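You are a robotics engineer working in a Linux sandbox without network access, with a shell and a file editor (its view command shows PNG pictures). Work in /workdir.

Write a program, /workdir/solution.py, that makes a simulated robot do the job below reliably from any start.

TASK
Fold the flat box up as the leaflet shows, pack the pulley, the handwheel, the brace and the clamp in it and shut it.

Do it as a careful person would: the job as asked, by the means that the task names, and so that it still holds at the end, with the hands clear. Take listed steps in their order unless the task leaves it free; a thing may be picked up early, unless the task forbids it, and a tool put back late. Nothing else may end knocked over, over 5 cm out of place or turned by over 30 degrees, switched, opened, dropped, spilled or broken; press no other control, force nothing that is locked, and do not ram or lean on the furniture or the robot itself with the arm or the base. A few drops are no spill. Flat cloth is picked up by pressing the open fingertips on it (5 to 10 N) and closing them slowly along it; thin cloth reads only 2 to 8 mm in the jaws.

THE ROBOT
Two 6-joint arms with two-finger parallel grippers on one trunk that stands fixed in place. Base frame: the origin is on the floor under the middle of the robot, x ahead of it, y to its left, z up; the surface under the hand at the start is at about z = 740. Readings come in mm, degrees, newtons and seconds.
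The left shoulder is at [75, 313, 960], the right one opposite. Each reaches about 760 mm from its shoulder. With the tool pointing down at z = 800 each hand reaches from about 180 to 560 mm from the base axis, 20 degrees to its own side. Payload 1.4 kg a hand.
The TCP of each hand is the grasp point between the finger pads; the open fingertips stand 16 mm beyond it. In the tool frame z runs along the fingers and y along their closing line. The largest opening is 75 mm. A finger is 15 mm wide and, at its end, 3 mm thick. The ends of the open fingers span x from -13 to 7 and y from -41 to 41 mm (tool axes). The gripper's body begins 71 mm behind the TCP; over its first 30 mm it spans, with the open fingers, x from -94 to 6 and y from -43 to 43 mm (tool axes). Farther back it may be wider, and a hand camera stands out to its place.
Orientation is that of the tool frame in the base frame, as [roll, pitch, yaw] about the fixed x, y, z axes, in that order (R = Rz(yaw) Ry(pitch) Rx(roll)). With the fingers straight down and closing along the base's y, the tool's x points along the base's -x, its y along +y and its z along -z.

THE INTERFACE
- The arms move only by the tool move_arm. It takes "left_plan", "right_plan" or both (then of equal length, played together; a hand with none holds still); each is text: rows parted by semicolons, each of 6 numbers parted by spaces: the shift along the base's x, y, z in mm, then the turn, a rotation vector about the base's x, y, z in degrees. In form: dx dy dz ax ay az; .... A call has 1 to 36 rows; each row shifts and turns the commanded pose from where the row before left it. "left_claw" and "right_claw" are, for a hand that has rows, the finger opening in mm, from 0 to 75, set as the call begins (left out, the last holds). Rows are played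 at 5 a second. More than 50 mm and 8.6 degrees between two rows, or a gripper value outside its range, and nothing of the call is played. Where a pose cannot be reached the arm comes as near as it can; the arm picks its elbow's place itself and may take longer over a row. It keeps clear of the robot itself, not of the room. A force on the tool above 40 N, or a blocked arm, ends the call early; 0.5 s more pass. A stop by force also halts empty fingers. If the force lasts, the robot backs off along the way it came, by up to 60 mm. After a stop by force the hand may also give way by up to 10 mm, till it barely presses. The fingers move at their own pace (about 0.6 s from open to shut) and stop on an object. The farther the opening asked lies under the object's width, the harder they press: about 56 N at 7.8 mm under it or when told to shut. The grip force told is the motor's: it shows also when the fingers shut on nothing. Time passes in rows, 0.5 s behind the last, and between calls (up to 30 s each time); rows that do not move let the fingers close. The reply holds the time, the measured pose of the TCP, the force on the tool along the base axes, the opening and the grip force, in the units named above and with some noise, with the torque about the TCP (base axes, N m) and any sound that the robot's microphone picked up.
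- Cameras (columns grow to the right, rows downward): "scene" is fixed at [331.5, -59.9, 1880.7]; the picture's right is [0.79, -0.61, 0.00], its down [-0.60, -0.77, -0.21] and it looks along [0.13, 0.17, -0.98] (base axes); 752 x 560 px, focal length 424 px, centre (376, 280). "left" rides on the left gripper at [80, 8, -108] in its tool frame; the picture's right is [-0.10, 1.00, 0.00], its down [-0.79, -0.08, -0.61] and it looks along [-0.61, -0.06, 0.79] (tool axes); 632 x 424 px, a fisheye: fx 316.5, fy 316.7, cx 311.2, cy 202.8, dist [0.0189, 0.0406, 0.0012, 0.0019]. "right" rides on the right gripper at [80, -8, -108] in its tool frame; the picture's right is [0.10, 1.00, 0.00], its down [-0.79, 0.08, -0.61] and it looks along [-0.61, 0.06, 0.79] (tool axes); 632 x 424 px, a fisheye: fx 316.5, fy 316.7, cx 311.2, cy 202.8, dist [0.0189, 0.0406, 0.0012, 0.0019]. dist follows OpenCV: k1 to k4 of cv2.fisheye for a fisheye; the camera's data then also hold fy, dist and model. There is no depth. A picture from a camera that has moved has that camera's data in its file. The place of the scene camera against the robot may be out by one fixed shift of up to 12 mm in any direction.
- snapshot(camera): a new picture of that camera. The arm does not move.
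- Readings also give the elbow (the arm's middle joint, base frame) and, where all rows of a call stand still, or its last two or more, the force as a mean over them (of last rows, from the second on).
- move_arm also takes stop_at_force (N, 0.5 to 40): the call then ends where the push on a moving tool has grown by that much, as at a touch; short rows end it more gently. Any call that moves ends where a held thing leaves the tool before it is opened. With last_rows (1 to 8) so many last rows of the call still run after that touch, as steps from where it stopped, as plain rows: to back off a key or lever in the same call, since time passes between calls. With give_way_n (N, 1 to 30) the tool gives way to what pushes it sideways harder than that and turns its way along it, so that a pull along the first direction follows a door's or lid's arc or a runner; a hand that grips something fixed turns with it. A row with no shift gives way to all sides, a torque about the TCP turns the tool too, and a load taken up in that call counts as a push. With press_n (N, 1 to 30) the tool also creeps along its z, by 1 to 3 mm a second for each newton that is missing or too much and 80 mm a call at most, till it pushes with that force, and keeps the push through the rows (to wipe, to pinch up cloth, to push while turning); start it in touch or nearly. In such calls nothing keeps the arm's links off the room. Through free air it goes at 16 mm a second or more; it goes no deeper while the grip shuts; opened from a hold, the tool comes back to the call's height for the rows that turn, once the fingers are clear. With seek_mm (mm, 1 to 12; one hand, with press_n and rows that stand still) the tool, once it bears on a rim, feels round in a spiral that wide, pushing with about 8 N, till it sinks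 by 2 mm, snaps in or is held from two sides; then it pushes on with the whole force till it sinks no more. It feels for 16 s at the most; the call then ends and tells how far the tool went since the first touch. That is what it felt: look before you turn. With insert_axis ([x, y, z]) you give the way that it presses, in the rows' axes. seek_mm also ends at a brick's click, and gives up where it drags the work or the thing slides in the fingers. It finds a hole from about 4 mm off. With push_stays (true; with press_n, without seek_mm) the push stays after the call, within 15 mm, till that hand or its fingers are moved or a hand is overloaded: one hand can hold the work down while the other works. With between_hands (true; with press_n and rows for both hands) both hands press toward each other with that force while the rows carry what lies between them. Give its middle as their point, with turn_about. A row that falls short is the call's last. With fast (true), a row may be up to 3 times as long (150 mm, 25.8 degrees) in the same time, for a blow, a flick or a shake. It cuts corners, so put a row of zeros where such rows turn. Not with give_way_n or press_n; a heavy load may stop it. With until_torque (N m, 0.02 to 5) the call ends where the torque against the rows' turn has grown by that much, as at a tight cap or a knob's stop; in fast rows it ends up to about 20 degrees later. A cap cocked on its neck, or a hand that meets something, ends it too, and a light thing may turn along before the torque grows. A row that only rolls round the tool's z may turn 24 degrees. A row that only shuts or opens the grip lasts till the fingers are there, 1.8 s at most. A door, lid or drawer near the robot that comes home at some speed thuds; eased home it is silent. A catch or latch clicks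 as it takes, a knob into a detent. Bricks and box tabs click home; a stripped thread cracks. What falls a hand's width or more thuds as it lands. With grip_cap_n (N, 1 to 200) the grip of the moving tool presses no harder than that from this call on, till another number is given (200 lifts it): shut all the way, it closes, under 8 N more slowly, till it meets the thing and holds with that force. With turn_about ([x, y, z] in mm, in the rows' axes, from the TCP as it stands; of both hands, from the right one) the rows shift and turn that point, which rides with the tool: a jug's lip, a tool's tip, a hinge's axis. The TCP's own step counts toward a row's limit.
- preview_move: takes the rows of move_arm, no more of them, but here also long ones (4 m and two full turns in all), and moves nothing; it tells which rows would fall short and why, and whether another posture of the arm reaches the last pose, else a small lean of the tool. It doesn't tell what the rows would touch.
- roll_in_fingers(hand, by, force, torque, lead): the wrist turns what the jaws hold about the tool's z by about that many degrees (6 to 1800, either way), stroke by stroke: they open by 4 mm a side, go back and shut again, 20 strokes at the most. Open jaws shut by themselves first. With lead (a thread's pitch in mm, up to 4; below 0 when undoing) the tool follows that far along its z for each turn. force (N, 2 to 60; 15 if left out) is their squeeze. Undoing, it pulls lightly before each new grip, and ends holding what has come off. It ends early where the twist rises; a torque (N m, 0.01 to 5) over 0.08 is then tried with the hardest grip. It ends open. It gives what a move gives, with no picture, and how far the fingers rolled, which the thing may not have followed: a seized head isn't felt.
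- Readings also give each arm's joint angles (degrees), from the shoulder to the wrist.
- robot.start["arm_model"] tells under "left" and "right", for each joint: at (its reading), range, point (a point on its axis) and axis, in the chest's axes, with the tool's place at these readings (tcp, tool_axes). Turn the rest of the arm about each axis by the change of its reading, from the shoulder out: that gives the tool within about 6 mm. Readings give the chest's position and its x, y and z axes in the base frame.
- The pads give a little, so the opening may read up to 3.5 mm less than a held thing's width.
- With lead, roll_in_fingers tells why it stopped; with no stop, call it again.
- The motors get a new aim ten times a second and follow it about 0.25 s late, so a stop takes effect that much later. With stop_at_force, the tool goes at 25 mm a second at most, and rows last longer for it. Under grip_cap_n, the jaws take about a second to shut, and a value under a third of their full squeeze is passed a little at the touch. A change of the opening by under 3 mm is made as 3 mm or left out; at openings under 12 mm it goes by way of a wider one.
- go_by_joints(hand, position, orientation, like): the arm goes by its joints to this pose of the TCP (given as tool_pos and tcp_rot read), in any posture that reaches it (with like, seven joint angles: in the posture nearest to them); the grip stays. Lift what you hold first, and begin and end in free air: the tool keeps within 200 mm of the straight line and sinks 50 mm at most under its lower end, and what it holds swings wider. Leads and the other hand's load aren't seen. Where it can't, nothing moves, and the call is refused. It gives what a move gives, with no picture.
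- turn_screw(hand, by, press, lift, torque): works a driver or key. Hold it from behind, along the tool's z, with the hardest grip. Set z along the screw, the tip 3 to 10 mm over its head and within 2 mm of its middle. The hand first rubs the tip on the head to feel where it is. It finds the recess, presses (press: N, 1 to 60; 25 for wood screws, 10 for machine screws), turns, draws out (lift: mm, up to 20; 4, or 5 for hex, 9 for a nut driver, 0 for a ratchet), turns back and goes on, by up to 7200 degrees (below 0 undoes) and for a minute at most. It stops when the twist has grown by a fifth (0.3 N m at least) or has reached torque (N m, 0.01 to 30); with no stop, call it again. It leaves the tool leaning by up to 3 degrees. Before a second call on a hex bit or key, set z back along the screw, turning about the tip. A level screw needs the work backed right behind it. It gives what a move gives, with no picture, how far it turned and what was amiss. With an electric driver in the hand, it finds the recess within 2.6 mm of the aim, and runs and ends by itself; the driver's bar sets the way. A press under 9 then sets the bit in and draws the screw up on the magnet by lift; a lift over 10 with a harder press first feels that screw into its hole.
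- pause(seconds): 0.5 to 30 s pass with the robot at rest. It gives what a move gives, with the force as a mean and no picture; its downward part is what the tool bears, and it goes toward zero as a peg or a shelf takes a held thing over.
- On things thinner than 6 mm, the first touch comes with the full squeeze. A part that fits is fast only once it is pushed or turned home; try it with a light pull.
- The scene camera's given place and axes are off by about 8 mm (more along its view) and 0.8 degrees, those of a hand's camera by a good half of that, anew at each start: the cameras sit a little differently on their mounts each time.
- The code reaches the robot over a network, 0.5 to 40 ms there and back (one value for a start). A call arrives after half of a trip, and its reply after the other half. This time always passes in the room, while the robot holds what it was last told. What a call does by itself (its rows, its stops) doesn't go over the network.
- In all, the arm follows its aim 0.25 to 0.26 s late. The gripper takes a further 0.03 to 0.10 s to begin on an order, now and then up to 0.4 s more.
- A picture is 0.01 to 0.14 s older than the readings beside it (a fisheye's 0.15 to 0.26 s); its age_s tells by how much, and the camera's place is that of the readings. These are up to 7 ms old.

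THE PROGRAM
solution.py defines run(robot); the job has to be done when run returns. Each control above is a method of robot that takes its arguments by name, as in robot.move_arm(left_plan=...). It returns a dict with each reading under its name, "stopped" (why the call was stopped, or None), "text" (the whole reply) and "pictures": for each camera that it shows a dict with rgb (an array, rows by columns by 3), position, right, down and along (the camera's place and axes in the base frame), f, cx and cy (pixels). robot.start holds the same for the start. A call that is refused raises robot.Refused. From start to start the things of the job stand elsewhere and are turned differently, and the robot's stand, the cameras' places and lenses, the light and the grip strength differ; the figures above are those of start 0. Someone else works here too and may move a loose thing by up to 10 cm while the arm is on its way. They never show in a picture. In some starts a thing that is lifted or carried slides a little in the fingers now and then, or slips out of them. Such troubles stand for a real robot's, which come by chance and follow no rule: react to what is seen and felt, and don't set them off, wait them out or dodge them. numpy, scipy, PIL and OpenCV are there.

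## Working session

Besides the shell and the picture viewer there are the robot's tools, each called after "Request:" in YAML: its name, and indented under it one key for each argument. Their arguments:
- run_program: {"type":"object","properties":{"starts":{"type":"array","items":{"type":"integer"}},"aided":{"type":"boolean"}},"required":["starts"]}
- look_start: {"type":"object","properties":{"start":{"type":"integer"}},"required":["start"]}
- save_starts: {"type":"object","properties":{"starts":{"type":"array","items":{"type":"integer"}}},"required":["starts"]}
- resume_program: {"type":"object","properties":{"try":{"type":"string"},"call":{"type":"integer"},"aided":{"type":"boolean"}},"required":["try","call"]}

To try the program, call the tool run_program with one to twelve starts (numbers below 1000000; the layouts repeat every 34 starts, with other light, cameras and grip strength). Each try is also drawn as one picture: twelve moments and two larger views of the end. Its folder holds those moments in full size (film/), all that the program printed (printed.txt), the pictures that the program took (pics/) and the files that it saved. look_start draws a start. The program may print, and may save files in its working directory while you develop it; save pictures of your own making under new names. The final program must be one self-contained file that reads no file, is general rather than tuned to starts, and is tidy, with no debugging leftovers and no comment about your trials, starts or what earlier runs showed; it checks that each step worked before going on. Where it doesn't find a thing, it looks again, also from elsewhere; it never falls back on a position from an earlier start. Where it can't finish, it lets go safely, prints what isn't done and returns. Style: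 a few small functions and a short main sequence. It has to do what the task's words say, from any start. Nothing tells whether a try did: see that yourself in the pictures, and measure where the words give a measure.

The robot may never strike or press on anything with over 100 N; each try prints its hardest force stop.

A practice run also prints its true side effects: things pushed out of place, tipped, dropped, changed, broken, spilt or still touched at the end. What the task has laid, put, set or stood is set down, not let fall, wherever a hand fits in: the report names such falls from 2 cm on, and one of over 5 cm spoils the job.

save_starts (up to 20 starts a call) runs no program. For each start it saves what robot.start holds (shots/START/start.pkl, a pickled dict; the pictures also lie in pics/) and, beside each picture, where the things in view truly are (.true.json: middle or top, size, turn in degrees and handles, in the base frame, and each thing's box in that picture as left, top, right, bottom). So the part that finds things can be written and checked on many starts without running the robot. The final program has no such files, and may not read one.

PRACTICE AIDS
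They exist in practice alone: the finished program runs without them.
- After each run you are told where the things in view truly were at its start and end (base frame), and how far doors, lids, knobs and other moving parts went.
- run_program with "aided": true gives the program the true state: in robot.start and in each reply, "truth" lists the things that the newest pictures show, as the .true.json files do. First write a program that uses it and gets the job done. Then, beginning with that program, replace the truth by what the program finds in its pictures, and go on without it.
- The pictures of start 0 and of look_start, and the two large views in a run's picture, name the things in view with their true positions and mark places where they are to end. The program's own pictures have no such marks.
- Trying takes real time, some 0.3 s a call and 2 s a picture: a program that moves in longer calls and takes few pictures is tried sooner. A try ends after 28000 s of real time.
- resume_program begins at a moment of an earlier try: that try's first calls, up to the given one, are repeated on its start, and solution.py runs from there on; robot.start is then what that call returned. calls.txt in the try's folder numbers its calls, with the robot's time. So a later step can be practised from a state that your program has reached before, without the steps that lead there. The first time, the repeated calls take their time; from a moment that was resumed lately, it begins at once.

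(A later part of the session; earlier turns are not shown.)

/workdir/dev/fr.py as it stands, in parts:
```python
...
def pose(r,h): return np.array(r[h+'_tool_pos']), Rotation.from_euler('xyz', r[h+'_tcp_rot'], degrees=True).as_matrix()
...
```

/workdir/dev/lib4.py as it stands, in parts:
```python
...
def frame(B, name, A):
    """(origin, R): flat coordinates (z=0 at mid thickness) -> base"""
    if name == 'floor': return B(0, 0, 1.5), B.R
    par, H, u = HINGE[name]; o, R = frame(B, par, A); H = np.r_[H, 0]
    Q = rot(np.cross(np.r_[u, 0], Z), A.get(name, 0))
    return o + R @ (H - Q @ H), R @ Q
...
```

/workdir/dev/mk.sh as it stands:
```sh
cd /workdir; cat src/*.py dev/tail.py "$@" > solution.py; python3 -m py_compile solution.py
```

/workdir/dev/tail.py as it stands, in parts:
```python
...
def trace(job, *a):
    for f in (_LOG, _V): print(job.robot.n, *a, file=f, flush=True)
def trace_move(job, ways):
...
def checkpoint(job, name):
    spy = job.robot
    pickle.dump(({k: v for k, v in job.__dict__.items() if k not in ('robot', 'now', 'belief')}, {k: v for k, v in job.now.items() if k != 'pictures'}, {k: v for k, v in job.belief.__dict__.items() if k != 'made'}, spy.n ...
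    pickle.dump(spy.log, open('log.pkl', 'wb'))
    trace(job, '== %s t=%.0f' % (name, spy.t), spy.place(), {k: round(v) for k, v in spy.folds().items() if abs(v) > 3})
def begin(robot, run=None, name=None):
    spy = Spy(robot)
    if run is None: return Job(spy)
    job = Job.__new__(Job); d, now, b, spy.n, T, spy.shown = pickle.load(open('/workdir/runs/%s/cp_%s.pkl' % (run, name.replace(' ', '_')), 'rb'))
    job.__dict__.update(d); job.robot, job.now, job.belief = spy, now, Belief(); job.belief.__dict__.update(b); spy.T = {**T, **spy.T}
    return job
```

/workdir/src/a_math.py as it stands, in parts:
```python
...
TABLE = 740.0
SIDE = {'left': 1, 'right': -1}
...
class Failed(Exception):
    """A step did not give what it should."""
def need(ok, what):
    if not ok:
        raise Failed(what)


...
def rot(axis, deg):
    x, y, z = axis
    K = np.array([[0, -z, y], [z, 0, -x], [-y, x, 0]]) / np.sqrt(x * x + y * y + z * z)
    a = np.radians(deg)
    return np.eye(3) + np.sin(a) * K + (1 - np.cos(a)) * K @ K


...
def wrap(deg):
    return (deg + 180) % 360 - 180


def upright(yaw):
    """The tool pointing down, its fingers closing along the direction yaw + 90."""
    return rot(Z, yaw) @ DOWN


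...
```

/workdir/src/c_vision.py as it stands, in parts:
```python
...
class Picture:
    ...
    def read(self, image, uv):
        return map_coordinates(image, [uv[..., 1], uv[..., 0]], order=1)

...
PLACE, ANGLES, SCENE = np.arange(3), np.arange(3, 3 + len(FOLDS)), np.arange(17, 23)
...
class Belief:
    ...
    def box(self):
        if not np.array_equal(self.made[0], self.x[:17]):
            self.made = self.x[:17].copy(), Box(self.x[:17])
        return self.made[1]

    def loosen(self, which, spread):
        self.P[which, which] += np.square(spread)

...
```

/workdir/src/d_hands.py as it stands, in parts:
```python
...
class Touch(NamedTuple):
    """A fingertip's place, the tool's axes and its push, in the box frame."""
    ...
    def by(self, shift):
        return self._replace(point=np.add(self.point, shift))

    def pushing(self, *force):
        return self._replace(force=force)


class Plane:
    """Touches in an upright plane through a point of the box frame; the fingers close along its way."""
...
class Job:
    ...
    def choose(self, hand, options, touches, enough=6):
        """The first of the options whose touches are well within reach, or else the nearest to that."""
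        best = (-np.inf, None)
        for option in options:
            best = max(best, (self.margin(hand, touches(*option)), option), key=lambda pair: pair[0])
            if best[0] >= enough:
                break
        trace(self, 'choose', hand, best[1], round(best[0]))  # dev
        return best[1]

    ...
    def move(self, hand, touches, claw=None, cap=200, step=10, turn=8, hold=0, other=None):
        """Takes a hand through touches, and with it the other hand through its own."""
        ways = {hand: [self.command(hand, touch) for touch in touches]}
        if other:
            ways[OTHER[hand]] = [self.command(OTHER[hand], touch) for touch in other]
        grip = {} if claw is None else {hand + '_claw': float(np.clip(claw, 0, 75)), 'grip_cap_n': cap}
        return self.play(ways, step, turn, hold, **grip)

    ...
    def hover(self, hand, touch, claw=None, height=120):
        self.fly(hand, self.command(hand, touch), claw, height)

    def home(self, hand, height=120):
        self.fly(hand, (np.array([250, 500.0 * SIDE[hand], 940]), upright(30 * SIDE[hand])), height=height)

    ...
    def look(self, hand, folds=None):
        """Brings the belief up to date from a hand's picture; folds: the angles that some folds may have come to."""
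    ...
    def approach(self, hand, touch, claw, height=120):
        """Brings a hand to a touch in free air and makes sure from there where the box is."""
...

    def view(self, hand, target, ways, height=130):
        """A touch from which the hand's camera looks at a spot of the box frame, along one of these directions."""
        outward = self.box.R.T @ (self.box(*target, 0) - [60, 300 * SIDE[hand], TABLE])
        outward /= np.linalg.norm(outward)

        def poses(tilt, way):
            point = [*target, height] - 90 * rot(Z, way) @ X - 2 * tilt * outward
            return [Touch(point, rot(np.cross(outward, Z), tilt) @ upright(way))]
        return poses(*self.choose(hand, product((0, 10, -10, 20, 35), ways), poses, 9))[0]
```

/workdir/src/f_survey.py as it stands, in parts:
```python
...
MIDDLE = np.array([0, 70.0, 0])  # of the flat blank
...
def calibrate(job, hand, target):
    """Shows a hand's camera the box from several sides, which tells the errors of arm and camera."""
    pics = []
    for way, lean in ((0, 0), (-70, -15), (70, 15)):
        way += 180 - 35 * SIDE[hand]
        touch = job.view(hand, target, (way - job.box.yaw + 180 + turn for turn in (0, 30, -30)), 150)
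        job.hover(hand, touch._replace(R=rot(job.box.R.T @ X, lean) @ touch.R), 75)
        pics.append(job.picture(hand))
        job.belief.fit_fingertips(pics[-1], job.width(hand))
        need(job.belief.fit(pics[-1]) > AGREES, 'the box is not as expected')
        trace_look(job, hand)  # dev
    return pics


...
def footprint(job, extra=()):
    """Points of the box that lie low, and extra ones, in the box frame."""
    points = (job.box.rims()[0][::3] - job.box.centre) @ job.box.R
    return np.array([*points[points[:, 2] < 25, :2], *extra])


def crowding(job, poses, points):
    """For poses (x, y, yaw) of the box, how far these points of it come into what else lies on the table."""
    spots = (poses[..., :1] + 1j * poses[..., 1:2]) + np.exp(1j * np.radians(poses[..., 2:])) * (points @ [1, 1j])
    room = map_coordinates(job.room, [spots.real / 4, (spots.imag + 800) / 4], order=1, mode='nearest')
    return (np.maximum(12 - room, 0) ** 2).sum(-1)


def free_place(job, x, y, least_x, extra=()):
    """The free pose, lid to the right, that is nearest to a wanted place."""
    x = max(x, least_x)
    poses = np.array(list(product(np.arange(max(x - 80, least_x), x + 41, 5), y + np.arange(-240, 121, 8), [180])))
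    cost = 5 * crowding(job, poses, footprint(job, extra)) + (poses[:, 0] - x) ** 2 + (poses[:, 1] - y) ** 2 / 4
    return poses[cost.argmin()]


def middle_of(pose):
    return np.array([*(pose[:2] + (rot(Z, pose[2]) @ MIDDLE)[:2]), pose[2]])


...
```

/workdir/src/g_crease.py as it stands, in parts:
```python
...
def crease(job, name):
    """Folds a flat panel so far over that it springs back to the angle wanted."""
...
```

```bash
cd /workdir; python3 - <<'E'
p='/workdir/src/f_survey.py'; s=open(p).read()
s=s[:s.index('def middle_of(pose):')]+'''def spun(pose, pivot, angle):
    """A pose of the box after a turn about a point of it."""
    return pose + [*((rot(Z, pose[2]) - rot(Z, pose[2] + angle)) @ pivot)[:2], angle]


def plan_turn(job, goal, turn):
    """The shift to make before a turn of the blank, and the pair of corners to turn it by."""
    here, points = job.belief.x[PLACE], footprint(job)

    def cost(option):
        shift, corners = option
        start, pivot = here + [*shift, 0], np.array([*np.mean(corners, 0), 0])
        poses = np.array([*np.linspace(here, start, 5)[1:], *(spun(start, pivot, k * turn) for k in (0.25, 0.5, 0.75, 1))])
        rest = np.array([*(goal - poses[-1])[:2], 0])
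        if abs(wrap(goal[2] - poses[-1, 2])) < 10:
            poses = np.r_[poses, np.linspace(poses[-1], poses[-1] + rest, 5)]
        spot = start[:2] + (rot(Z, start[2]) @ pivot)[:2]
        middle = poses[:, 0] - MIDDLE[1] * np.sin(np.radians(poses[:, 2]))
        unfit = np.maximum([job.edge + 40 - spot[0], 270 - spot[0], job.edge + 55 - middle[3:].min(),
                            np.hypot(spot[0] - 60, spot[1] + 300) - 500], 0).sum()
        return crowding(job, poses, points).mean() + 200 * unfit + np.abs(shift).sum() + 150 * any(shift) + np.abs(rest).sum() / 2
    pairs = [((138 * end, 86 * half), (88 * end, 132 * half)) for end, half in product((1, -1), (1, -1))
             if job.box.fold['near side' if end > 0 else 'far side'] < 4]
    need(pairs, 'no flat corner to turn the blank by')
    return min(product(product(range(-180, 121, 30), range(-200, 201, 40)), pairs), key=cost)


def press_and_carry(job, holds, shift, turn, force):
    """Presses the card down with both fingertips, at the best of some holds, and shifts or turns it with them."""
    def way(spot, along, flip, lean):
        touch = Plane(spot, along, flip, lean)(0, 3, 0)
        return [Touch(touch.point + k * shift, rot(Z, k * turn) @ touch.R) for k in np.linspace(0, 1, 5)]
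    options = [(*hold, flip, lean) for lean, hold, flip in product((0, 15, -15, 28, -28), holds, (1, -1))]
    way = way(*job.choose('right', options, lambda *option: [touch.by(30 * Z) for touch in way(*option)[::2]], 12))
    job.approach('right', way[0].by(35 * Z), 66)
    job.move('right', [way[0], way[0].pushing(0, 0, -force)], step=8)
    pull = 0.5 * force * shift / max(np.linalg.norm(shift), 1)
    job.move('right', [touch.pushing(*(pull - force * Z)) for touch in way] + [way[-1].pushing(0, 0, -force), way[-1]],
             step=14, turn=5)
    job.move('right', [way[-1].by(60 * Z)], step=20)
    job.belief.x[PLACE] = spun(job.belief.x[PLACE], way[0].point, turn) + job.box.R @ shift
    job.belief.loosen(PLACE, [8, 8, 4])
    job.hover('right', job.view('right', (0, 40), range(0, 360, 45)))
    job.look('right')


def drag(job, shift):
    shift = job.box.R.T @ [*shift, 0]
    across = np.cross(Z, shift) / np.linalg.norm(shift)
    press_and_carry(job, [((0, 35), (rot(Z, angle) @ across)[:2]) for angle in (0, 30, -30, 60, -60)], shift, 0, 10)


def slide(job, goal):
    """Slides the blank on the table to a pose: turned by two corners of its panels, shifted by its middle."""
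    for _ in range(12):
        miss = goal - job.belief.x[PLACE]
        turn = np.clip(1.1 * wrap(miss[2]), -65, 65)
        trace(job, 'slide', job.belief.x[PLACE], goal)  # dev
        if abs(turn) > 6:
            shift, (first, second) = plan_turn(job, goal, turn)
            if any(shift):
                drag(job, shift)
            along = np.subtract(second, first)
            press_and_carry(job, [(np.mean((first, second), 0), along / np.linalg.norm(along))], np.zeros(3), turn, 15)
        elif abs(miss[0]) > 12 or abs(miss[1]) > 20:
            drag(job, miss[:2])
        else:
            return
    raise Failed('the blank does not slide into place')
'''
open(p,'w').write(s)
E
cat > dev/f2.py <<'E'
def run(robot):
    job = begin(robot, '078_start0', 'survey')
    slide(job, free_place(job, 335, -200, job.edge + 60)); job.home('right'); calibrate(job, 'left', (0, -80)); checkpoint(job, 'A')
    crease(job, 'far side'); checkpoint(job, 'far side'); crease(job, 'far wing'); checkpoint(job, 'far wing')
E
sh dev/mk.sh dev/f2.py
```

```text
(no output)
```

Request:
resume_program:
  try: "078_start0"
  call: 11
  aided: true

```text
start 0: the program crashed; ended at 97 s after 35 calls; force stops 0; side effects: none; picture: runs/079_start0/film.png
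truly, at the start (base frame, mm): flat box middle [519.0, -166.0, 741.0], turned 138.0 degrees; pulley middle [596.0, 177.0, 753.0], turned 166.0 degrees; flat box inside top [518.0, -167.0, 743.0], turned 138.0 degrees; handwheel middle [520.0, 195.0, 753.0], turned 176.0 degrees; brace middle [578.0, 101.0, 753.0], turned 158.0 degrees; clamp middle [502.0, 119.0, 753.0], turned -169.0 degrees; flat box right back ear middle [357.0, -164.0, 741.0], turned to 0.0 degrees (shut 90.0, open 0.0); flat box right side middle [430.0, -84.0, 741.0], turned to 0.0 degrees (shut 90.0, open 0.0); flat box right lid wing middle [293.0, -250.0, 741.0], turned to 0.0 degrees (shut 90.0, open 0.0); flat box back wall middle [446.0, -246.0, 741.0], turned to -0.0 degrees (shut 90.0, open 0.0); flat box lid middle [377.0, -322.0, 741.0], turned to 0.0 degrees (shut 90.0, open 0.0); flat box right front ear middle [504.0, -3.0, 741.0], turned to -0.0 degrees (shut 90.0, open 0.0); flat box lid flap middle [310.0, -395.0, 741.0], turned to 0.0 degrees (shut 90.0, open 0.0); flat box front wall middle [592.0, -86.0, 741.0], turned to -0.0 degrees (shut 90.0, open 0.0); flat box left back ear middle [535.0, -327.0, 741.0], turned to 0.0 degrees (shut 90.0, open 0.0); flat box wall top middle [611.0, -66.0, 741.0], turned to 0.0 degrees (shut 90.0, open 0.0)
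truly, at the end (base frame, mm): flat box middle [347.0, -199.0, 742.0], turned 180.0 degrees; pulley middle [596.0, 177.0, 753.0], turned 166.0 degrees; flat box inside top [347.0, -200.0, 743.0], turned 180.0 degrees; handwheel middle [520.0, 195.0, 753.0], turned 176.0 degrees; brace middle [578.0, 101.0, 753.0], turned 158.0 degrees; clamp middle [502.0, 119.0, 753.0], turned -169.0 degrees; flat box right side middle [226.0, -198.0, 742.0], turned to 0.5 degrees (shut 90.0, open 0.0); flat box right back ear middle [226.0, -306.0, 742.0], turned to 0.4 degrees (shut 90.0, open 0.0); flat box right front ear middle [226.0, -88.0, 742.0], turned to 0.2 degrees (shut 90.0, open 0.0); flat box back wall middle [346.0, -307.0, 742.0], turned to -0.0 degrees (shut 90.0, open 0.0); flat box front wall middle [347.0, -90.0, 742.0], turned to 0.2 degrees (shut 90.0, open 0.0); flat box wall top middle [347.0, -63.0, 742.0], turned to -0.0 degrees (shut 90.0, open 0.0); flat box right lid wing middle [236.0, -413.0, 742.0], turned to 0.0 degrees (shut 90.0, open 0.0); flat box lid flap middle [346.0, -508.0, 742.0], turned to 0.0 degrees (shut 90.0, open 0.0); flat box inner wall middle [347.0, -36.0, 742.0], turned to -0.0 degrees (shut 90.0, open 0.0); flat box left side middle [467.0, -199.0, 742.0], turned to 0.3 degrees (shut 90.0, open 0.0)
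truly, parts that move: flat box right back ear turns from 90 (shut) to 0 (open) degrees: 0 at the start, 0 to 0.4 on the way, 0.4 at the end; flat box right side turns from 90 (shut) to 0 (open) degrees: 0 at the start, 0 to 0.5 on the way, 0.5 at the end; flat box right lid wing turns from 90 (shut) to 0 (open) degrees: 0 at the start, 0 to 0 on the way, 0 at the end; flat box back wall turns from 90 (shut) to 0 (open) degrees: -0 at the start, -0 to 0.1 on the way, -0 at the end; flat box lid turns from 90 (shut) to 0 (open) degrees: 0 at the start, -0.1 to 0 on the way, 0 at the end; flat box right front ear turns from 90 (shut) to 0 (open) degrees: -0 at the start, -0 to 0.2 on the way, 0.2 at the end; flat box lid flap turns from 90 (shut) to 0 (open) degrees: 0 at the start, 0 to 0 on the way, 0 at the end; flat box front wall turns from 90 (shut) to 0 (open) degrees: -0 at the start, -0 to 0.3 on the way, 0.2 at the end
Traceback (most recent call last):
  File "solution.py", line 1007, in run
    slide(job, free_place(job, 335, -200, job.edge + 60)); job.home('right'); calibrate(job, 'left', (0, -80)); checkpoint(job, 'A')
                                                                              ~~~~~~~~~^^^^^^^^^^^^^^^^^^^^^^^
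  File "solution.py", line 721, in calibrate
    job.hover(hand, touch._replace(R=rot(job.box.R.T @ X, lean) @ touch.R), 75)
    ~~~~~~~~~^^^^^^^^^^^^^^^^^^^^^^^^^^^^^^^^^^^^^^^^^^^^^^^^^^^^^^^^^^^^^^^^^^
  File "solution.py", line 595, in hover
    self.fly(hand, self.command(hand, touch), claw, height)
    ~~~~~~~~^^^^^^^^^^^^^^^^^^^^^^^^^^^^^^^^^^^^^^^^^^^^^^^
  File "solution.py", line 592, in fly
    raise Failed(f'the {hand} hand does not get through')
<run_path>.Failed: the left hand does not get through
```

```bash
cd /workdir; cat runs/079*/moves.txt | cut -c1-170 | head -120
```

```text
11 slide [ 522.6 -168.8  137.4] [ 333. -200.  180.]
11 choose right (array([-113.,  109.]), array([0.7, 0.7]), -1, 0) 22
12 press_and_carry r [-112  110   41] F [ 0  0 -2] w 66.0 g 0   
13 look right 0.93/0 [ 522.3 -168.9  137.4] err [ 3.3 -3.  -0. ] 
14 press_and_carry r [-111  111    0] F [ -4  -3 -21] w 65.8 g 0   
15 press_and_carry r [-108  108    4] F [-4 -4 -5] w 66.0 g 0   
16 press_and_carry r [-111  107   58] F [-4 -4  1] w 66.0 g 0   
16 choose right (0, 90) 17
17 press_and_carry r [  0 -50 127] F [2 0 1] w 66.0 g 0   
18 look right 1.00/0 [ 416.6 -210.   180.1] err [ 2.4 -0.8 -0.1] 
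18 slide [ 416.6 -210.   180.1] [ 333. -200.  180.]
18 choose right ((0, 35), array([0.1, 1. ]), -1, 0) 44
19 press_and_carry r [ 0 34 40] F [0 0 0] w 66.0 g 0   
20 look right 0.99/0 [ 416.4 -210.6  180.1] err [ 2.2 -1.4 -0.1] 
21 press_and_carry r [ 0 34  3] F [  2   1 -18] w 66.0 g 0   
22 press_and_carry r [55 24  4] F [  5   0 -15] w 66.0 g 0   
23 press_and_carry r [83 26 60] F [1 1 2] w 66.0 g 0   
23 choose right (0, 135) 35
24 press_and_carry r [ 63 -25 128] F [ 2  1 -1] w 66.0 g 0   
25 look right 0.73/0 [ 362.7 -203.3  179.8] err [-1.5 -1.3 -0.2] 
25 slide [ 362.7 -203.3  179.8] [ 333. -200.  180.]
25 choose right ((0, 35), array([0.1, 1. ]), -1, 0) 51
26 press_and_carry r [-1 33 35] F [ 0  0 -1] w 66.0 g 0   
27 look right 0.98/0 [ 363.9 -203.2  179.8] err [-0.3 -1.2 -0.2] 
28 press_and_carry r [ 0 34  4] F [ -2  -1 -14] w 66.0 g 0   
29 press_and_carry r [18 31  5] F [ 4  0 -5] w 66.0 g 0   
30 press_and_carry r [29 33 64] F [-2 -2  1] w 66.0 g 0   
30 choose right (0, 135) 35
31 press_and_carry r [ 63 -23 132] F [2 0 0] w 66.0 g 0   
32 look right 0.73/0 [ 349.  -201.3  180. ] err [-0.8 -1.3 -0. ] 
32 slide [ 349.  -201.3  180. ] [ 333. -200.  180.]
32 choose right ((0, 35), array([0.1, 1. ]), -1, 0) 52
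33 press_and_carry r [-1 36 36] F [ 0  1 -2] w 66.0 g 0   
34 look right 1.00/0 [ 350.1 -201.1  179.8] err [ 0.3 -1.1 -0.2] 
35 press_and_carry r [ 0 36  4] F [ -1  -2 -16] w 65.8 g 0   
36 press_and_carry r [ 4 33  5] F [  5  -1 -11] w 65.8 g 0   
37 press_and_carry r [15 35 62] F [0 0 3] w 66.0 g 0   
37 choose right (0, 135) 35
38 press_and_carry r [ 62 -23 130] F [2 0 0] w 66.0 g 0   
39 look right 0.71/0 [ 344.8 -201.4  180. ] err [-2.  -2.6  0.2] 
39 slide [ 344.8 -201.4  180. ] [ 333. -200.  180.]
40 run r [ 94 302 187] F [-2  2  1] w 66.0 g 0   
40 choose left (0, np.float64(144.95208576590989)) 10
41 calibrate l [  76 -131  150] F [-2  2  2] w 75.0 g 0   
42 look left [ 348.4 -200.9  179.9] err [ 1.4 -1.9 -0.1] 
42 choose left (10, np.float64(75.1435417805308)) 27
43 calibrate l [ -11 -182  151] F [0 0 1] w 75.0 g 0   
44 look left [ 349.5 -202.2  179.4] err [ 2.5 -3.2 -0.6] 
44 choose left (10, np.float64(215.57096420167122)) 21
45 calibrate l [ 62   2 128] F [ 0 -2  0] w 75.0 g 0  ['left hand out of reach, approached as far as the arm can: row 25 (row 25: joint 4 at its end (1 is at the shou'] 
46 calibrate l [ 62   1 129] F [0 0 1] w 75.0 g 0  ['left hand out of reach, approached as far as the arm can: row 3 (row 3: joint 4 at its end (1 is at the should'] 
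```

```bash
cd /workdir; python3 - <<'E'
p='/workdir/src/f_survey.py'; s=open(p).read()
s=s.replace('''    for way, lean in ((0, 0), (-70, -15), (70, 15)):
        way += 180 - 35 * SIDE[hand]
        touch = job.view(hand, target, (way - job.box.yaw + 180 + turn for turn in (0, 30, -30)), 150)
        job.hover(hand, touch._replace(R=rot(job.box.R.T @ X, lean) @ touch.R), 75)
''','''    for turn, lean in ((0, 0), (-65, -18), (65, 18)):
        outward = job.outward(hand, target)
        way = np.degrees(np.arctan2(outward[1], outward[0]))
        job.hover(hand, job.view(hand, target, (way + turn, way + turn / 2), 150, lean), 75)
''')
s=s.replace('''    pull = 0.5 * force * shift / max(np.linalg.norm(shift), 1)
    job.move('right', [touch.pushing(*(pull - force * Z)) for touch in way] + [way[-1].pushing(0, 0, -force), way[-1]],
             step=14, turn=5)
    job.move('right', [way[-1].by(60 * Z)], step=20)
''','''    pull = 0.8 * force * shift / max(np.linalg.norm(shift), 1)
    job.move('right', [touch.pushing(*(pull - force * Z)) for touch in way], step=14, turn=5)
    job.move('right', [way[-1].pushing(0, 0, -force), way[-1], way[-1].by(60 * Z)], step=15)
''').replace("shift, 0, 10)","shift, 0, 9)")
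open(p,'w').write(s)
p='/workdir/src/d_hands.py'; s=open(p).read()
s=s[:s.index('    def view(self')]+'''    def outward(self, hand, spot):
        """The direction from an arm's foot to a spot, in the box frame."""
        way = self.box.R.T @ (self.box(*spot, 0) - [60, 300 * SIDE[hand], TABLE])
        return way / np.linalg.norm(way)

    def view(self, hand, target, ways, height=130, lean=0):
        """A touch from which the hand's camera looks at a spot of the box frame, along one of these directions."""
        outward = self.outward(hand, target)

        def poses(tilt, way):
            point = [*target, height] - 90 * rot(Z, way) @ X - 2 * tilt * outward
            return [Touch(point, rot(np.cross(outward, Z), tilt) @ rot(outward, lean) @ upright(way))]
        return poses(*self.choose(hand, product((0, 10, -10, 20, 35, 50), ways), poses, 9))[0]
'''
open(p,'w').write(s)
E
sed -i "s/print(job.robot.n, \*a, file=f/print(job.robot.n, *a, file=f/" dev/tail.py
python3 - <<'E'
p='/workdir/src/d_hands.py'; s=open(p).read()
s=s.replace("trace(self, 'choose', hand, best[1], round(best[0]))  # dev","trace_choice(self, hand, best)  # dev")
open(p,'w').write(s)
p='/workdir/dev/tail.py'; s=open(p).read()
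s+='''def trace_choice(job, hand, best):
    import sys
    name = sys._getframe(2).f_code.co_name
    if name not in ('view', 'press_and_carry') or best[0] < 5: print(job.robot.n, 'choose', name, hand[0], [np.round(v).astype(int).tolist() for v in best[1]], round(best[0]), file=_V, flush=True)
def guarded(job, *steps):
    try:
        for name, step in steps: step(); checkpoint(job, name)
    except Failed as e: trace(job, 'FAILED', e); checkpoint(job, 'failed')
'''
open(p,'w').write(s)
E
cat > dev/f2.py <<'E'
def run(robot):
    job = begin(robot, '078_start0', 'survey')
    guarded(job, ('A', lambda: (slide(job, free_place(job, 335, -200, job.edge + 60)), job.home('right'), calibrate(job, 'left', (0, -80)))),
      ('far side', lambda: crease(job, 'far side')), ('far wing', lambda: crease(job, 'far wing')))
E
sh dev/mk.sh dev/f2.py
```

```text
(no output)
```

Request:
resume_program:
  try: "078_start0"
  call: 11
  aided: true

```text
start 0: the program ran to its end; ended at 196 s after 84 calls; force stops 1, the hardest at 40 N; side effects: none; picture: runs/080_start0/film.png
truly, at the start (base frame, mm): flat box middle [519.0, -166.0, 741.0], turned 138.0 degrees; pulley middle [596.0, 177.0, 753.0], turned 166.0 degrees; flat box inside top [518.0, -167.0, 743.0], turned 138.0 degrees; handwheel middle [520.0, 195.0, 753.0], turned 176.0 degrees; brace middle [578.0, 101.0, 753.0], turned 158.0 degrees; clamp middle [502.0, 119.0, 753.0], turned -169.0 degrees; flat box right back ear middle [357.0, -164.0, 741.0], turned to 0.0 degrees (shut 90.0, open 0.0); flat box right side middle [430.0, -84.0, 741.0], turned to 0.0 degrees (shut 90.0, open 0.0); flat box right lid wing middle [293.0, -250.0, 741.0], turned to 0.0 degrees (shut 90.0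, open 0.0); flat box back wall middle [446.0, -246.0, 741.0], turned to -0.0 degrees (shut 90.0, open 0.0); flat box lid middle [377.0, -322.0, 741.0], turned to 0.0 degrees (shut 90.0, open 0.0); flat box right front ear middle [504.0, -3.0, 741.0], turned to -0.0 degrees (shut 90.0, open 0.0); flat box lid flap middle [310.0, -395.0, 741.0], turned to 0.0 degrees (shut 90.0, open 0.0); flat box front wall middle [592.0, -86.0, 741.0], turned to -0.0 degrees (shut 90.0, open 0.0); flat box left back ear middle [535.0, -327.0, 741.0], turned to 0.0 degrees (shut 90.0, open 0.0); flat box wall top middle [611.0, -66.0, 741.0], turned to 0.0 degrees (shut 90.0, open 0.0)
truly, at the end (base frame, mm): flat box middle [325.0, -213.0, 742.0], turned 178.0 degrees; pulley middle [596.0, 177.0, 753.0], turned 166.0 degrees; flat box inside top [325.0, -214.0, 743.0], turned 178.0 degrees; handwheel middle [520.0, 195.0, 753.0], turned 176.0 degrees; brace middle [578.0, 101.0, 753.0], turned 158.0 degrees; clamp middle [502.0, 119.0, 753.0], turned -169.0 degrees; flat box left side middle [425.0, -216.0, 765.0], turned to 81.5 degrees (shut 90.0, open 0.0); flat box back wall middle [322.0, -321.0, 742.0], turned to -0.0 degrees (shut 90.0, open 0.0); flat box left back ear middle [423.0, -323.0, 765.0], turned to -1.0 degrees (shut 90.0, open 0.0); flat box left lid wing middle [429.0, -430.0, 742.0], turned to 0.3 degrees (shut 90.0, open 0.0); flat box lid middle [319.0, -424.0, 741.0], turned to 0.0 degrees (shut 90.0, open 0.0); flat box right side middle [205.0, -209.0, 742.0], turned to 0.5 degrees (shut 90.0, open 0.0); flat box front wall middle [329.0, -104.0, 742.0], turned to 0.2 degrees (shut 90.0, open 0.0); flat box right back ear middle [202.0, -317.0, 742.0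], turned to 0.3 degrees (shut 90.0, open 0.0); flat box left front ear middle [429.0, -106.0, 765.0], turned to -1.0 degrees (shut 90.0, open 0.0); flat box wall top middle [330.0, -77.0, 742.0], turned to -0.0 degrees (shut 90.0, open 0.0)
truly, parts that move: flat box right back ear turns from 90 (shut) to 0 (open) degrees: 0 at the start, 0 to 0.4 on the way, 0.3 at the end; flat box right side turns from 90 (shut) to 0 (open) degrees: 0 at the start, 0 to 0.5 on the way, 0.5 at the end; flat box right lid wing turns from 90 (shut) to 0 (open) degrees: 0 at the start, 0 to 0 on the way, 0 at the end; flat box back wall turns from 90 (shut) to 0 (open) degrees: -0 at the start, -0.2 to 0.2 on the way, -0 at the end; flat box lid turns from 90 (shut) to 0 (open) degrees: 0 at the start, -0.1 to 0.1 on the way, 0 at the end; flat box right front ear turns from 90 (shut) to 0 (open) degrees: -0 at the start, -0 to -0 on the way, -0 at the end; flat box lid flap turns from 90 (shut) to 0 (open) degrees: 0 at the start, 0 to 0 on the way, 0 at the end; flat box front wall turns from 90 (shut) to 0 (open) degrees: -0 at the start, -0 to 0.3 on the way, 0.2 at the end
```

```bash
cd /workdir; cat runs/080*/moves.txt | cut -c1-170 | grep -v press_and | head -120
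```

```text
11 slide [ 522.6 -168.8  137.4] [ 333. -200.  180.]
13 look right 0.91/0 [ 522.2 -168.9  137.4] err [ 3.2 -2.9 -0. ] 
18 look right 0.97/0 [ 414.2 -212.   181.2] err [ 2.4 -0.6 -0.3] 
18 slide [ 414.2 -212.   181.2] [ 333. -200.  180.]
20 look right 0.99/0 [ 413.9 -212.7  181.1] err [ 2.1 -1.3 -0.3] 
25 look right 0.72/0 [ 345.8 -205.5  180.8] err [ 0.2 -1.7 -0.1] 
25 slide [ 345.8 -205.5  180.8] [ 333. -200.  180.]
27 look right 0.94/0 [ 346.2 -206.6  180.8] err [ 0.6 -2.8 -0.2] 
32 look right 0.84/0 [ 327.5 -201.   180.6] err [ 1.7 -1.8 -0.2] 
32 slide [ 327.5 -201.   180.6] [ 333. -200.  180.]
33 <lambda> r [ 81 304 185] F [ 3 -2 -2] w 66.0 g 0   
34 calibrate l [  47 -159  150] F [-2  3  1] w 75.0 g 0   
35 look left [ 329.7 -201.4  180.5] err [ 3.9 -2.1 -0.3] 
36 calibrate l [ -39 -172  150] F [ 2 -2  0] w 75.0 g 0   
37 look left [ 330.8 -201.8  180.2] err [ 4.8 -2.8 -0.8] 
38 calibrate l [101 -84 150] F [ 1 -2 -1] w 75.0 g 0   
39 look left [ 330.7 -201.7  180.2] err [ 4.9 -2.6 -0.6] 
39 == A t=84 [ 325.9 -199.1 -179.2] {}
39 choose crease r [12, 10, 1] 22
39 choose pin l [42, 0] 66
40 pin l [ 31 -68  73] F [ 0  0 -1] w 30.0 g 0   
41 look left 0.99/0 [ 330.8 -201.6  180.2] err [ 5.  -2.4 -0.6] 
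42 pin l [ 35 -76  -4] F [ -4   7 -31] w 30.0 g 0   
43 crease r [-114   51   30] F [0 0 0] w 75.0 g 0   
44 look right 0.93/0 [ 330.7 -202.7  180.2] err [ 4.3 -0.9 -0.7] 
45 bite r [-110   50    1] F [ -2  -4 -24] w 74.5 g 0   
46 bite r [-112   49    0] F [  4  -3 -20] w 60.0 g 8   
47 bite r [-108   50    2] F [  7  -2 -24] w 59.5 g 14   {'far side': 9}
48 bite r [-107   50    6] F [  7  -2 -23] w 59.0 g 12   {'far side': 17}
49 bite r [-106   50    8] F [  7  -2 -21] w 58.0 g 12   {'far side': 22}
50 crease r [-107   53   21] F [ 2 -2  0] w 56.2 g 4   {'far side': 17}
51 crease r [-70  48  38] F [ 5 -1  2] w 58.8 g 0   {'far side': 7}
52  [ 324.2 -204.6  179.2]
53 crease r [-46  48  44] F [4 0 2] w 58.8 g 0   
54  [ 324.2 -204.8  179.2]
55 crease r [-25  47  39] F [1 0 0] w 58.8 g 0   
56  [ 324.2 -204.8  179.2]
57 crease r [-19  51  24] F [1 0 0] w 58.8 g 0   
58  [ 324.2 -204.8  179.2]
59 crease r [-21  54  15] F [ 0  0 -1] w 58.8 g 0   
60  [ 324.2 -204.8  179.2]
62 crease r [-83  47  41] F [-3  0  0] w 58.8 g 0   
63 crease r [-74  48  91] F [0 1 3] w 74.8 g 0   
64 unpin l [ 30 -96  80] F [ 1 -3  2] w 30.0 g 0   
65 crease r [-46 139 129] F [3 0 0] w 74.8 g 0   
66 look right 0.87/0 [ 329.6 -206.9  179.1] err [ 4.7 -1.9 -0.3] 
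66 far side 5 truly 6.8
66 choose pin l [42, 0] 65
67 pin l [ 31 -71  72] F [ 0  0 -1] w 30.0 g 0   
68 look left 1.00/0 [ 328.8 -207.6  178.7] err [ 3.9 -2.6 -0.7] 
69 pin l [ 33 -76  -5] F [ -4   9 -32] w 29.8 g 0   
70 crease r [-111   48   32] F [-1  1 -2] w 74.8 g 0   
71 look right 0.86/0 [ 329.3 -208.7  178.6] err [ 2.9  0.9 -0.4] 
72 bite r [-108   50    0] F [ -4  -5 -30] w 74.0 g 0   
73 bite r [-111   50   -1] F [  3  -3 -25] w 61.5 g 8   
74 bite r [-106   50    0] F [  8  -2 -26] w 61.0 g 14   {'far side': 16}
75 bite r [-105   50    3] F [  6  -4 -24] w 60.2 g 10   {'far side': 24}
76 bite r [-105   50    6] F [  7  -2 -25] w 59.2 g 13   {'far side': 29}
77 crease r [-109   51   16] F [ 5 -1 -2] w 57.8 g 4   {'far side': 19}
78 crease r [-104   51   29] F [ 9 -2  1] w 57.8 g 3   {'far side': 33}
79  [ 326.2 -211.8  178.6]
80 crease r [-91  52  37] F [ 9 -2 -3] w 57.8 g 4   {'far side': 54}
81  [ 325.4 -212.   178.3]
82 crease r [-52  50  33] F [7 0 2] w 57.5 g 3   {'far side': 115}
83  [ 325.4 -212.   178.3]
84 crease r [-41  51  23] F [ 4  0 -5] w 60.8 g 2   {'far side': 135, 'far front ear': -2, 'far back ear': -2}
85  [ 325.4 -212.   178.3]
86 crease r [-43  49  17] F [  2  -2 -14] w 60.5 g 1   {'far side': 138, 'far front ear': -8, 'far back ear': -8}
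87  [ 325.4 -212.   178.3]
89 crease r [-82  49  36] F [-3  1 -1] w 60.5 g 0   {'far side': 82, 'far front ear': -1, 'far back ear': -1}
90 crease r [-74  48  87] F [1 0 2] w 75.0 g 0   
91 unpin l [ 30 -97  80] F [ 2 -3  1] w 30.0 g 0   
92 crease r [-44 138 126] F [ 2 -1  0] w 75.0 g 0   
93 look right 0.94/0 [ 330.  -213.9  178. ] err [ 4.7 -1.2 -0.4] 
93 far side 82 truly 81.5
93 == far side t=190 [ 325.4 -212.7  178.3] {'far side': 82}
93 choose crease r [12, 10, 1] 12
93 choose pin l [42, 0] 11
94 pin l [-13  54  98] F [ -3  26 -20] w 29.8 g 0  ['left hand out of reach, approached as far as the arm can: row 16 (row 16: the arm would meet the other arm; sh'] 
95 pin l [-10  52 101] F [ -2  25 -13] w 30.0 g 0  ['left hand out of reach, approached as far as the arm can: row 3 (row 3: the arm would meet the other arm; shor'] 
95 FAILED the left hand does not get through
95 == failed t=196 [ 325.4 -212.6  178.4] {'far side': 82}
```

```bash
cd /workdir; cat dev/e23.py | cut -c1-240; cat runs/05[5-8]_start5/log.txt | grep -v "^ *box" | cut -c1-190 | tail -42
```

```text
def run(robot):
    d = Dev(robot); d.resume('051_start5', 223); B = look(d)
    un = pin(d, 'right', B(0, 210, 3), B.yaw - 90, tmin=10, F=12)
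    ear(d, 'left', 1, -1); look(d); ear(d, 'left', -1, -1); un(); home(d, 'right'); B = look(d)
    un = pin(d, 'left', B(0, -160, 3), B.yaw + 90, tmin=25, F=12)
    ear(d, 'right', 1, 1); ear(d, 'right', -1, 1); un(); home(d, 'right'); home(d, 'left'); look(d); say(d.n, angles(d))
    roll(d)
    d.save()
279 open l tip [   0 -135   67] F [-6  0 -1] w 61.6 g 0   {'inner wall': 1.8, 'front wall': 68.3, 'left front ear': 85.1}
280 top l tip [ -1 -77  58] F [-3  3 -6] w 61.9 g 1   {'wall top': 33.8, 'inner wall': 13.5, 'front wall': 90.6, 'right front ear': 90.3, 'left front ear': 93.9}
281 over l tip [ -3 -75  45] F [-2  1 -6] w 52.2 g 2   {'wall top': 63.9, 'inner wall': 12.3, 'left front ear': 96.9, 'left side': 83.9}
282 down l tip [ -3 -73  36] F [ 5 -2 -8] w 42.5 g 2   {'wall top': 89.1, 'inner wall': 15.1, 'front wall': 86.9, 'left front ear': 92.7, 'right front ear': 93.4, 'left side': 89.4}
283 down l tip [ -2 -75  26] F [-5  2 -8] w 34.2 g 1   {'inner wall': 41.6, 'left front ear': 89.4, 'right front ear': 89.4}
285 close l tip [ -1 -74  23] F [-6  7 -9] w 22.7 g 4   {'wall top': 94.2, 'inner wall': 56.9, 'front wall': 88.4}
286 pinch l tip [ -1 -77  22] F [ -2   6 -10] w 16.6 g 53   {'wall top': 90.2, 'inner wall': 71.6}
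{'wall top': 90.2, 'inner wall': 71.7, 'front wall': 88.7, 'right back ear': 81.0, 'right side': 89.1, 'left front ear': 89.5, 'right front ear': 89.5, 'left side': 89.5}
289 open l tip [  0 -76  21] F [ 0  0 -1] w 39.6 g 1   {'inner wall': 57.6, 'wall top': 84.9}
290 up l tip [  2 -80  88] F [ 4 -3  1] w 39.6 g 0   {'inner wall': 35.4, 'wall top': 50.3, 'front wall': 51.1, 'right front ear': 86.4, 'left front ear': 84.3, 'left side': 86.3}
291 home l tip [ 200 -587  182] F [ 2  2 -1] w 39.6 g 0   
292  up  r tip [95 46 93] F [0 0 4] w 40.0 g 0   {'right side': 65.7, 'right front ear': 85.3}
293 home r tip [143 415 176] F [-2  1  1] w 40.0 g 0   {'lid flap': 64.5, 'left lid wing': 67.1}
{'lid flap': 64.5, 'left lid wing': 67.1, 'right back ear': 81.0, 'left back ear': 80.4}
287 low l tip [ -1 -67  12] F [ 2 -2 -2] w 35.6 g 1   {'inner wall': 52.6, 'front wall': 88.1, 'wall top': 92.0, 'right back ear': 81.0, 'right side': 89.2, 'left front ear': 89.5, 'left sid
288 pinch l tip [ -1 -79  17] F [ 3  3 -2] w 9.4 g 58   {'inner wall': 111.0, 'front wall': 90.5, 'wall top': 69.0}
angles: [22.5, 21.4, 0.0, 134.9, 12.4, 62.6, -64.6]
right_elbow: [167.0, -256.1, 1206.0]
left joints allow a turn about the tool's z of: [0.0, -80.0]
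chest position: [-0.4, 0.1, 960.2]
chest axes: [[1.0, 0.0, 0.0003], [0.0, 1.0, -0.0001], [-0.0003, 0.0001, 1.0]]
stops so far: 10, the hardest at 59 N
{'inner wall': 111.0, 'front wall': 90.5, 'wall top': 69.0, 'right back ear': 81.0, 'right side': 89.4, 'right front ear': 90.0, 'left front ear': 90.0, 'left side': 89.0}
291 open l tip [  1 -75  13] F [-2  0  1] w 40.3 g 1   {'inner wall': 80.0, 'front wall': 86.6, 'wall top': 66.7, 'right front ear': 89.3}
292 up l tip [  1 -81  86] F [-3  1  2] w 40.3 g 0   {'inner wall': 57.7, 'wall top': 51.1, 'front wall': 51.6, 'right front ear': 86.2, 'left front ear': 84.4, 'left side': 86.3}
293 home l tip [ 194 -585  181] F [-1  0  1] w 40.3 g 0   
294  up  r tip [100  50   7] F [-1 -1 -2] w 40.0 g 0   {'right side': 70.6, 'inner wall': 54.7, 'front wall': 50.1, 'wall top': 48.2}
295  r tip [103  51  94] F [-2 -2  1] w 40.0 g 0   {'right back ear': 79.6}
296 home r tip [146 416 176] F [ 1 -1 -1] w 40.0 g 0   {'lid flap': 64.5, 'left lid wing': 67.1}
{'lid flap': 64.5, 'left lid wing': 67.1, 'right back ear': 79.6, 'left back ear': 80.4}
290 ease l tip [  0 -81  14] F [ 4 -1  1] w 9.4 g 11   {'inner wall': 110.1, 'front wall': 90.4, 'wall top': 69.9, 'right back ear': 81.0, 'right side': 88.9, 'right front ear': 89.9, 'left 
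291 down l tip [  0 -83   6] F [  1  -2 -16] w 9.4 g 12  ['heard: click, click'] {'inner wall': 100.1, 'wall top': 80.3}
['heard: click, click']
292 pinch l tip [  0 -81   9] F [-1  2 -2] w 8.6 g 58   {'wall top': 81.4}
{'front wall': 89.6, 'inner wall': 99.2, 'wall top': 81.4, 'right back ear': 81.0, 'right side': 88.8, 'right front ear': 89.6, 'left front ear': 89.6, 'left side': 89.0}
294 open l tip [  1 -81  12] F [ 4 -2  1] w 39.6 g 0   {'inner wall': 98.3}
295 up l tip [  0 -81  87] F [ 1 -1  0] w 39.6 g 0   
296 home l tip [ 205 -584  182] F [ 2  2 -1] w 39.6 g 0   {'left back ear': 80.4}
297  up  r tip [101  51   7] F [ 0 -1 -3] w 40.0 g 0   
298  r tip [104  52  95] F [ 0 -1  2] w 40.0 g 0   
299 home r tip [142 417 176] F [-2  1  0] w 40.0 g 0   {'lid flap': 64.5, 'left lid wing': 67.1}
{'lid flap': 64.5, 'left lid wing': 67.1, 'right back ear': 81.0, 'left back ear': 80.4}
```

```bash
cd /workdir; tail -14 runs/057_start5/solution.py | cut -c1-250; grep -n "stand\|under\|rise\|slide\|back " runs/071_start5/log.txt | cut -c1-200 | head; cat runs/074_start5/log.txt | grep -v "^ *box" | cut -c1-175 | head -40
```

```text
        mv(d, h, [P(-76, 20, 0, 10, 0, -4)], 0, step=8, hold=3, tag='pinch'); d.snap('right'); d.snap('left'); say(angles(d))
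        mv(d, h, [P(-61, 20, 0, 40)], 40, hold=3, tag='open');
    mv(d, h, [P(-61, 90, 0, 40)], tag='up'); home(d, h); mv(d, 'right', [G(0), G(80)], 40, tag=' up '); home(d, 'right'); look(d); say(angles(d))
def run(robot):
    d = Dev(robot); d.resume('056_start5', 285); d.B = B = Box(d); B = look(d); h = 'left'
    def P(y, z, lean, w=0, fy=0, fz=0, x=0):
        R = rot(B.R[:, 0], lean) @ flip(tool(B.yaw), h); s = np.sign(R[:, 1] @ B.R[:, 1])
        return at(h, B(x, y, z), R, B.R @ [0, fy, fz], y=s * w / 2)
    mv(d, h, [P(-52, 11, 0, 36)], 36, step=6, hold=1, tag='low')
    mv(d, h, [P(-60, 11, 0, 26), P(-66, 13, -4, 20), P(-76, 17, -8, 10)], 0, step=4, hold=3, tag='pinch'); say(d.last['text'][-300:])
    d.snap('right'); d.snap('left'); say(angles(d))
    mv(d, h, [P(-61, 16, 0, 40)], 40, hold=3, tag='open')
    mv(d, h, [P(-61, 90, 0, 40)], tag='up'); home(d, h); mv(d, 'right', [d.cmd['right']], 40, hold=2, tag=' up '); d.by('right', 90 * Z); home(d, 'right'); look(d); say(angles(d))
    d.save()
2:419 transit l tip [  0 -33  74] F [ 0 -1 -1] w 59.4 g 0   {'lid flap': 57.0, 'right lid wing': 88.5, 'left lid wing': 88.2, 'right back ear': 85.3, 'back wall': 3.9, 'wall top': 80.7, 'inner wall': 
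7:423 under r tip [  1 297   8] F [ 3 -4  3] w 0.0 g 43   
8:424 rise r tip [  0 208 131] F [ 2 -4  1] w 0.0 g 42   {'lid': 9.3}
9:425 slide r tip [  2  53 101] F [ 1 -2  0] w 0.0 g 42   {'lid': 30.4, 'right back ear': 90.1, 'back wall': 90.5}
10:427 back r tip [ -1 291 139] F [-3  3  0] w 0.0 g 42   {'right back ear': 85.6, 'back wall': 44.2}
22:437 slide r tip [ 4 68 87] F [ 2 -1  1] w 0.0 g 42   {'lid': 12.0, 'right back ear': 86.9, 'back wall': 59.6, 'left back ear': 86.9}
433 transit l tip [ -1 -46  69] F [-1 -1  0] w 0.0 g 40   {'lid flap': 56.7, 'right lid wing': 88.4, 'lid': 10.6, 'left lid wing': 88.2, 'right back ear': 85.6, 'back wall': 4
434 pin l tip [-3 -8  0] F [ -2   1 -24] w 0.0 g 40   
   choose (180, 20) margin 8
435 transit r tip [-11 286 125] F [-1  0 -2] w 74.5 g 0   
436 behind r tip [-11 246 114] F [-1  1  0] w 74.5 g 0   
437 slide r tip [-9 84 71] F [-1 -2 -2] w 74.5 g 0   {'lid': 25.7, 'right back ear': 90.0, 'back wall': 90.5, 'left back ear': 90.0}
439 fold r tip [-8 74 57] F [ 2 -1 -2] w 74.5 g 1   {'lid': 45.7}
{'front': 89.7, 'top': 80.7, 'inner': 98.3, 'back': 90.5, 'lid': 45.7, 'flap': 56.7, 'sideR': 88.7, 'sideL': 88.8, 'wingR': 88.4, 'wingL': 88.2, 'fearL': 89.9, 'bearR': 90.1, 
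441 leave l tip [  -1 -136   88] F [-2  0  1] w 0.0 g 39   {'lid flap': 47.9, 'lid': 46.8}
441 leave r tip [-8 75 55] F [ 0  0 -3] w 74.5 g 1   
{'front': 89.5, 'top': 80.7, 'inner': 98.4, 'back': 90.5, 'lid': 46.8, 'flap': 47.9, 'sideR': 88.7, 'sideL': 88.8, 'wingR': 88.4, 'wingL': 88.2, 'fearL': 89.6, 'bearR': 90.0, 
443 fold r tip [-7 70 46] F [ 1 -1 -2] w 74.5 g 1   {'lid': 62.5}
{'front': 89.5, 'top': 80.7, 'inner': 98.4, 'back': 90.5, 'lid': 62.5, 'flap': 47.9, 'sideR': 88.7, 'sideL': 88.8, 'wingR': 88.4, 'wingL': 88.2, 'fearL': 89.6, 'bearR': 90.0, 
445  up  l tip [  0 -82 133] F [-5  2  0] w 32.0 g 0   
446 take l tip [  0 -84  94] F [ 4  0 -1] w 32.0 g 0   {'lid flap': 55.4, 'lid': 66.9}
448 die l tip [  0 -72  90] F [-5  5 -1] w 32.0 g 0   {'lid flap': 70.9, 'lid': 69.6, 'back wall': 88.6, 'right front ear': 89.7}
448 die r tip [-10  71  46] F [-2 -3 -1] w 74.5 g 0   
449 die l tip [  0 -63  86] F [ 0  5 -2] w 31.7 g 0   {'lid flap': 96.3, 'lid': 74.0, 'back wall': 85.1}
449 die r tip [-9 70 48] F [-1 -4 -2] w 74.5 g 1   
450 die l tip [  0 -58  84] F [-1  9 -4] w 31.7 g 0   {'lid flap': 118.3}
450 die r tip [-9 70 47] F [ 2 -7 -3] w 74.5 g 1   
{'front': 89.5, 'top': 80.7, 'inner': 98.4, 'back': 85.2, 'lid': 74.8, 'flap': 118.3, 'sideR': 88.7, 'sideL': 88.7, 'wingR': 88.4, 'wingL': 88.2, 'fearR': 89.7, 'fearL': 89.6,
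452 tuck l tip [  2 -67  46] F [ 0  3 -2] w 31.7 g 0   {'lid flap': 101.1, 'lid': 87.8, 'back wall': 86.9}
452 tuck r tip [-11  69  38] F [ 1 -4 -3] w 74.5 g 1   
{'front': 89.5, 'top': 80.7, 'inner': 98.4, 'back': 86.9, 'lid': 87.8, 'flap': 101.1, 'sideR': 88.7, 'sideL': 88.7, 'wingR': 88.4, 'wingL': 88.2, 'fearR': 89.7, 'fearL': 89.6,
454 press r tip [-10  71  32] F [ 2 -4 -5] w 74.5 g 1   {'lid flap': 89.9, 'lid': 89.4, 'back wall': 88.1}
455 out l tip [  0 -97 100] F [-1  0  2] w 32.0 g 0   {'lid flap': 86.3, 'lid': 93.6}
455 out r tip [-9 73 27] F [-1 -1 -9] w 74.9 g 2   
{'front': 89.5, 'top': 80.7, 'inner': 98.4, 'back': 88.2, 'lid': 93.6, 'flap': 86.3, 'sideR': 89.5, 'sideL': 89.5, 'wingR': 88.4, 'wingL': 88.2, 'fearR': 89.6, 'fearL': 89.6, 
457 home! l tip [ -1 -65  42] F [ -3   3 -10] w 0.0 g 45   
{'front': 89.5, 'top': 80.7, 'inner': 98.4, 'back': 87.9, 'lid': 94.6, 'flap': 85.2, 'sideR': 89.6, 'sideL': 89.6, 'wingR': 88.4, 'wingL': 88.2, 'fearR': 89.6, 'fearL': 89.6, 
460 off r tip [ -9 111  95] F [2 0 1] w 74.5 g 0   {'lid flap': 85.1, 'lid': 94.7}
461 off l tip [ -1 -91 108] F [ 6 -3  0] w 0.0 g 45   
462 home l tip [ 171 -614  183] F [1 0 1] w 0.0 g 44   
463 home r tip [169 391 179] F [ 1 -1  0] w 74.5 g 0   
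{'front': 89.5, 'top': 80.7, 'inner': 98.4, 'back': 87.7, 'lid': 94.7, 'flap': 85.0, 'sideR': 89.6, 'sideL': 89.6, 'wingR': 88.4, 'wingL': 88.2, 'fearR': 89.6, 'fearL': 89.6, 
{'front': 89.5, 'top': 80.7, 'inner': 98.4, 'back': 87.7, 'lid': 94.7, 'flap': 85.0, 'sideR': 89.6, 'sideL': 89.6, 'wingR': 88.4, 'wingL': 88.2, 'fearR': 89.6, 'fearL': 89.6, 
```

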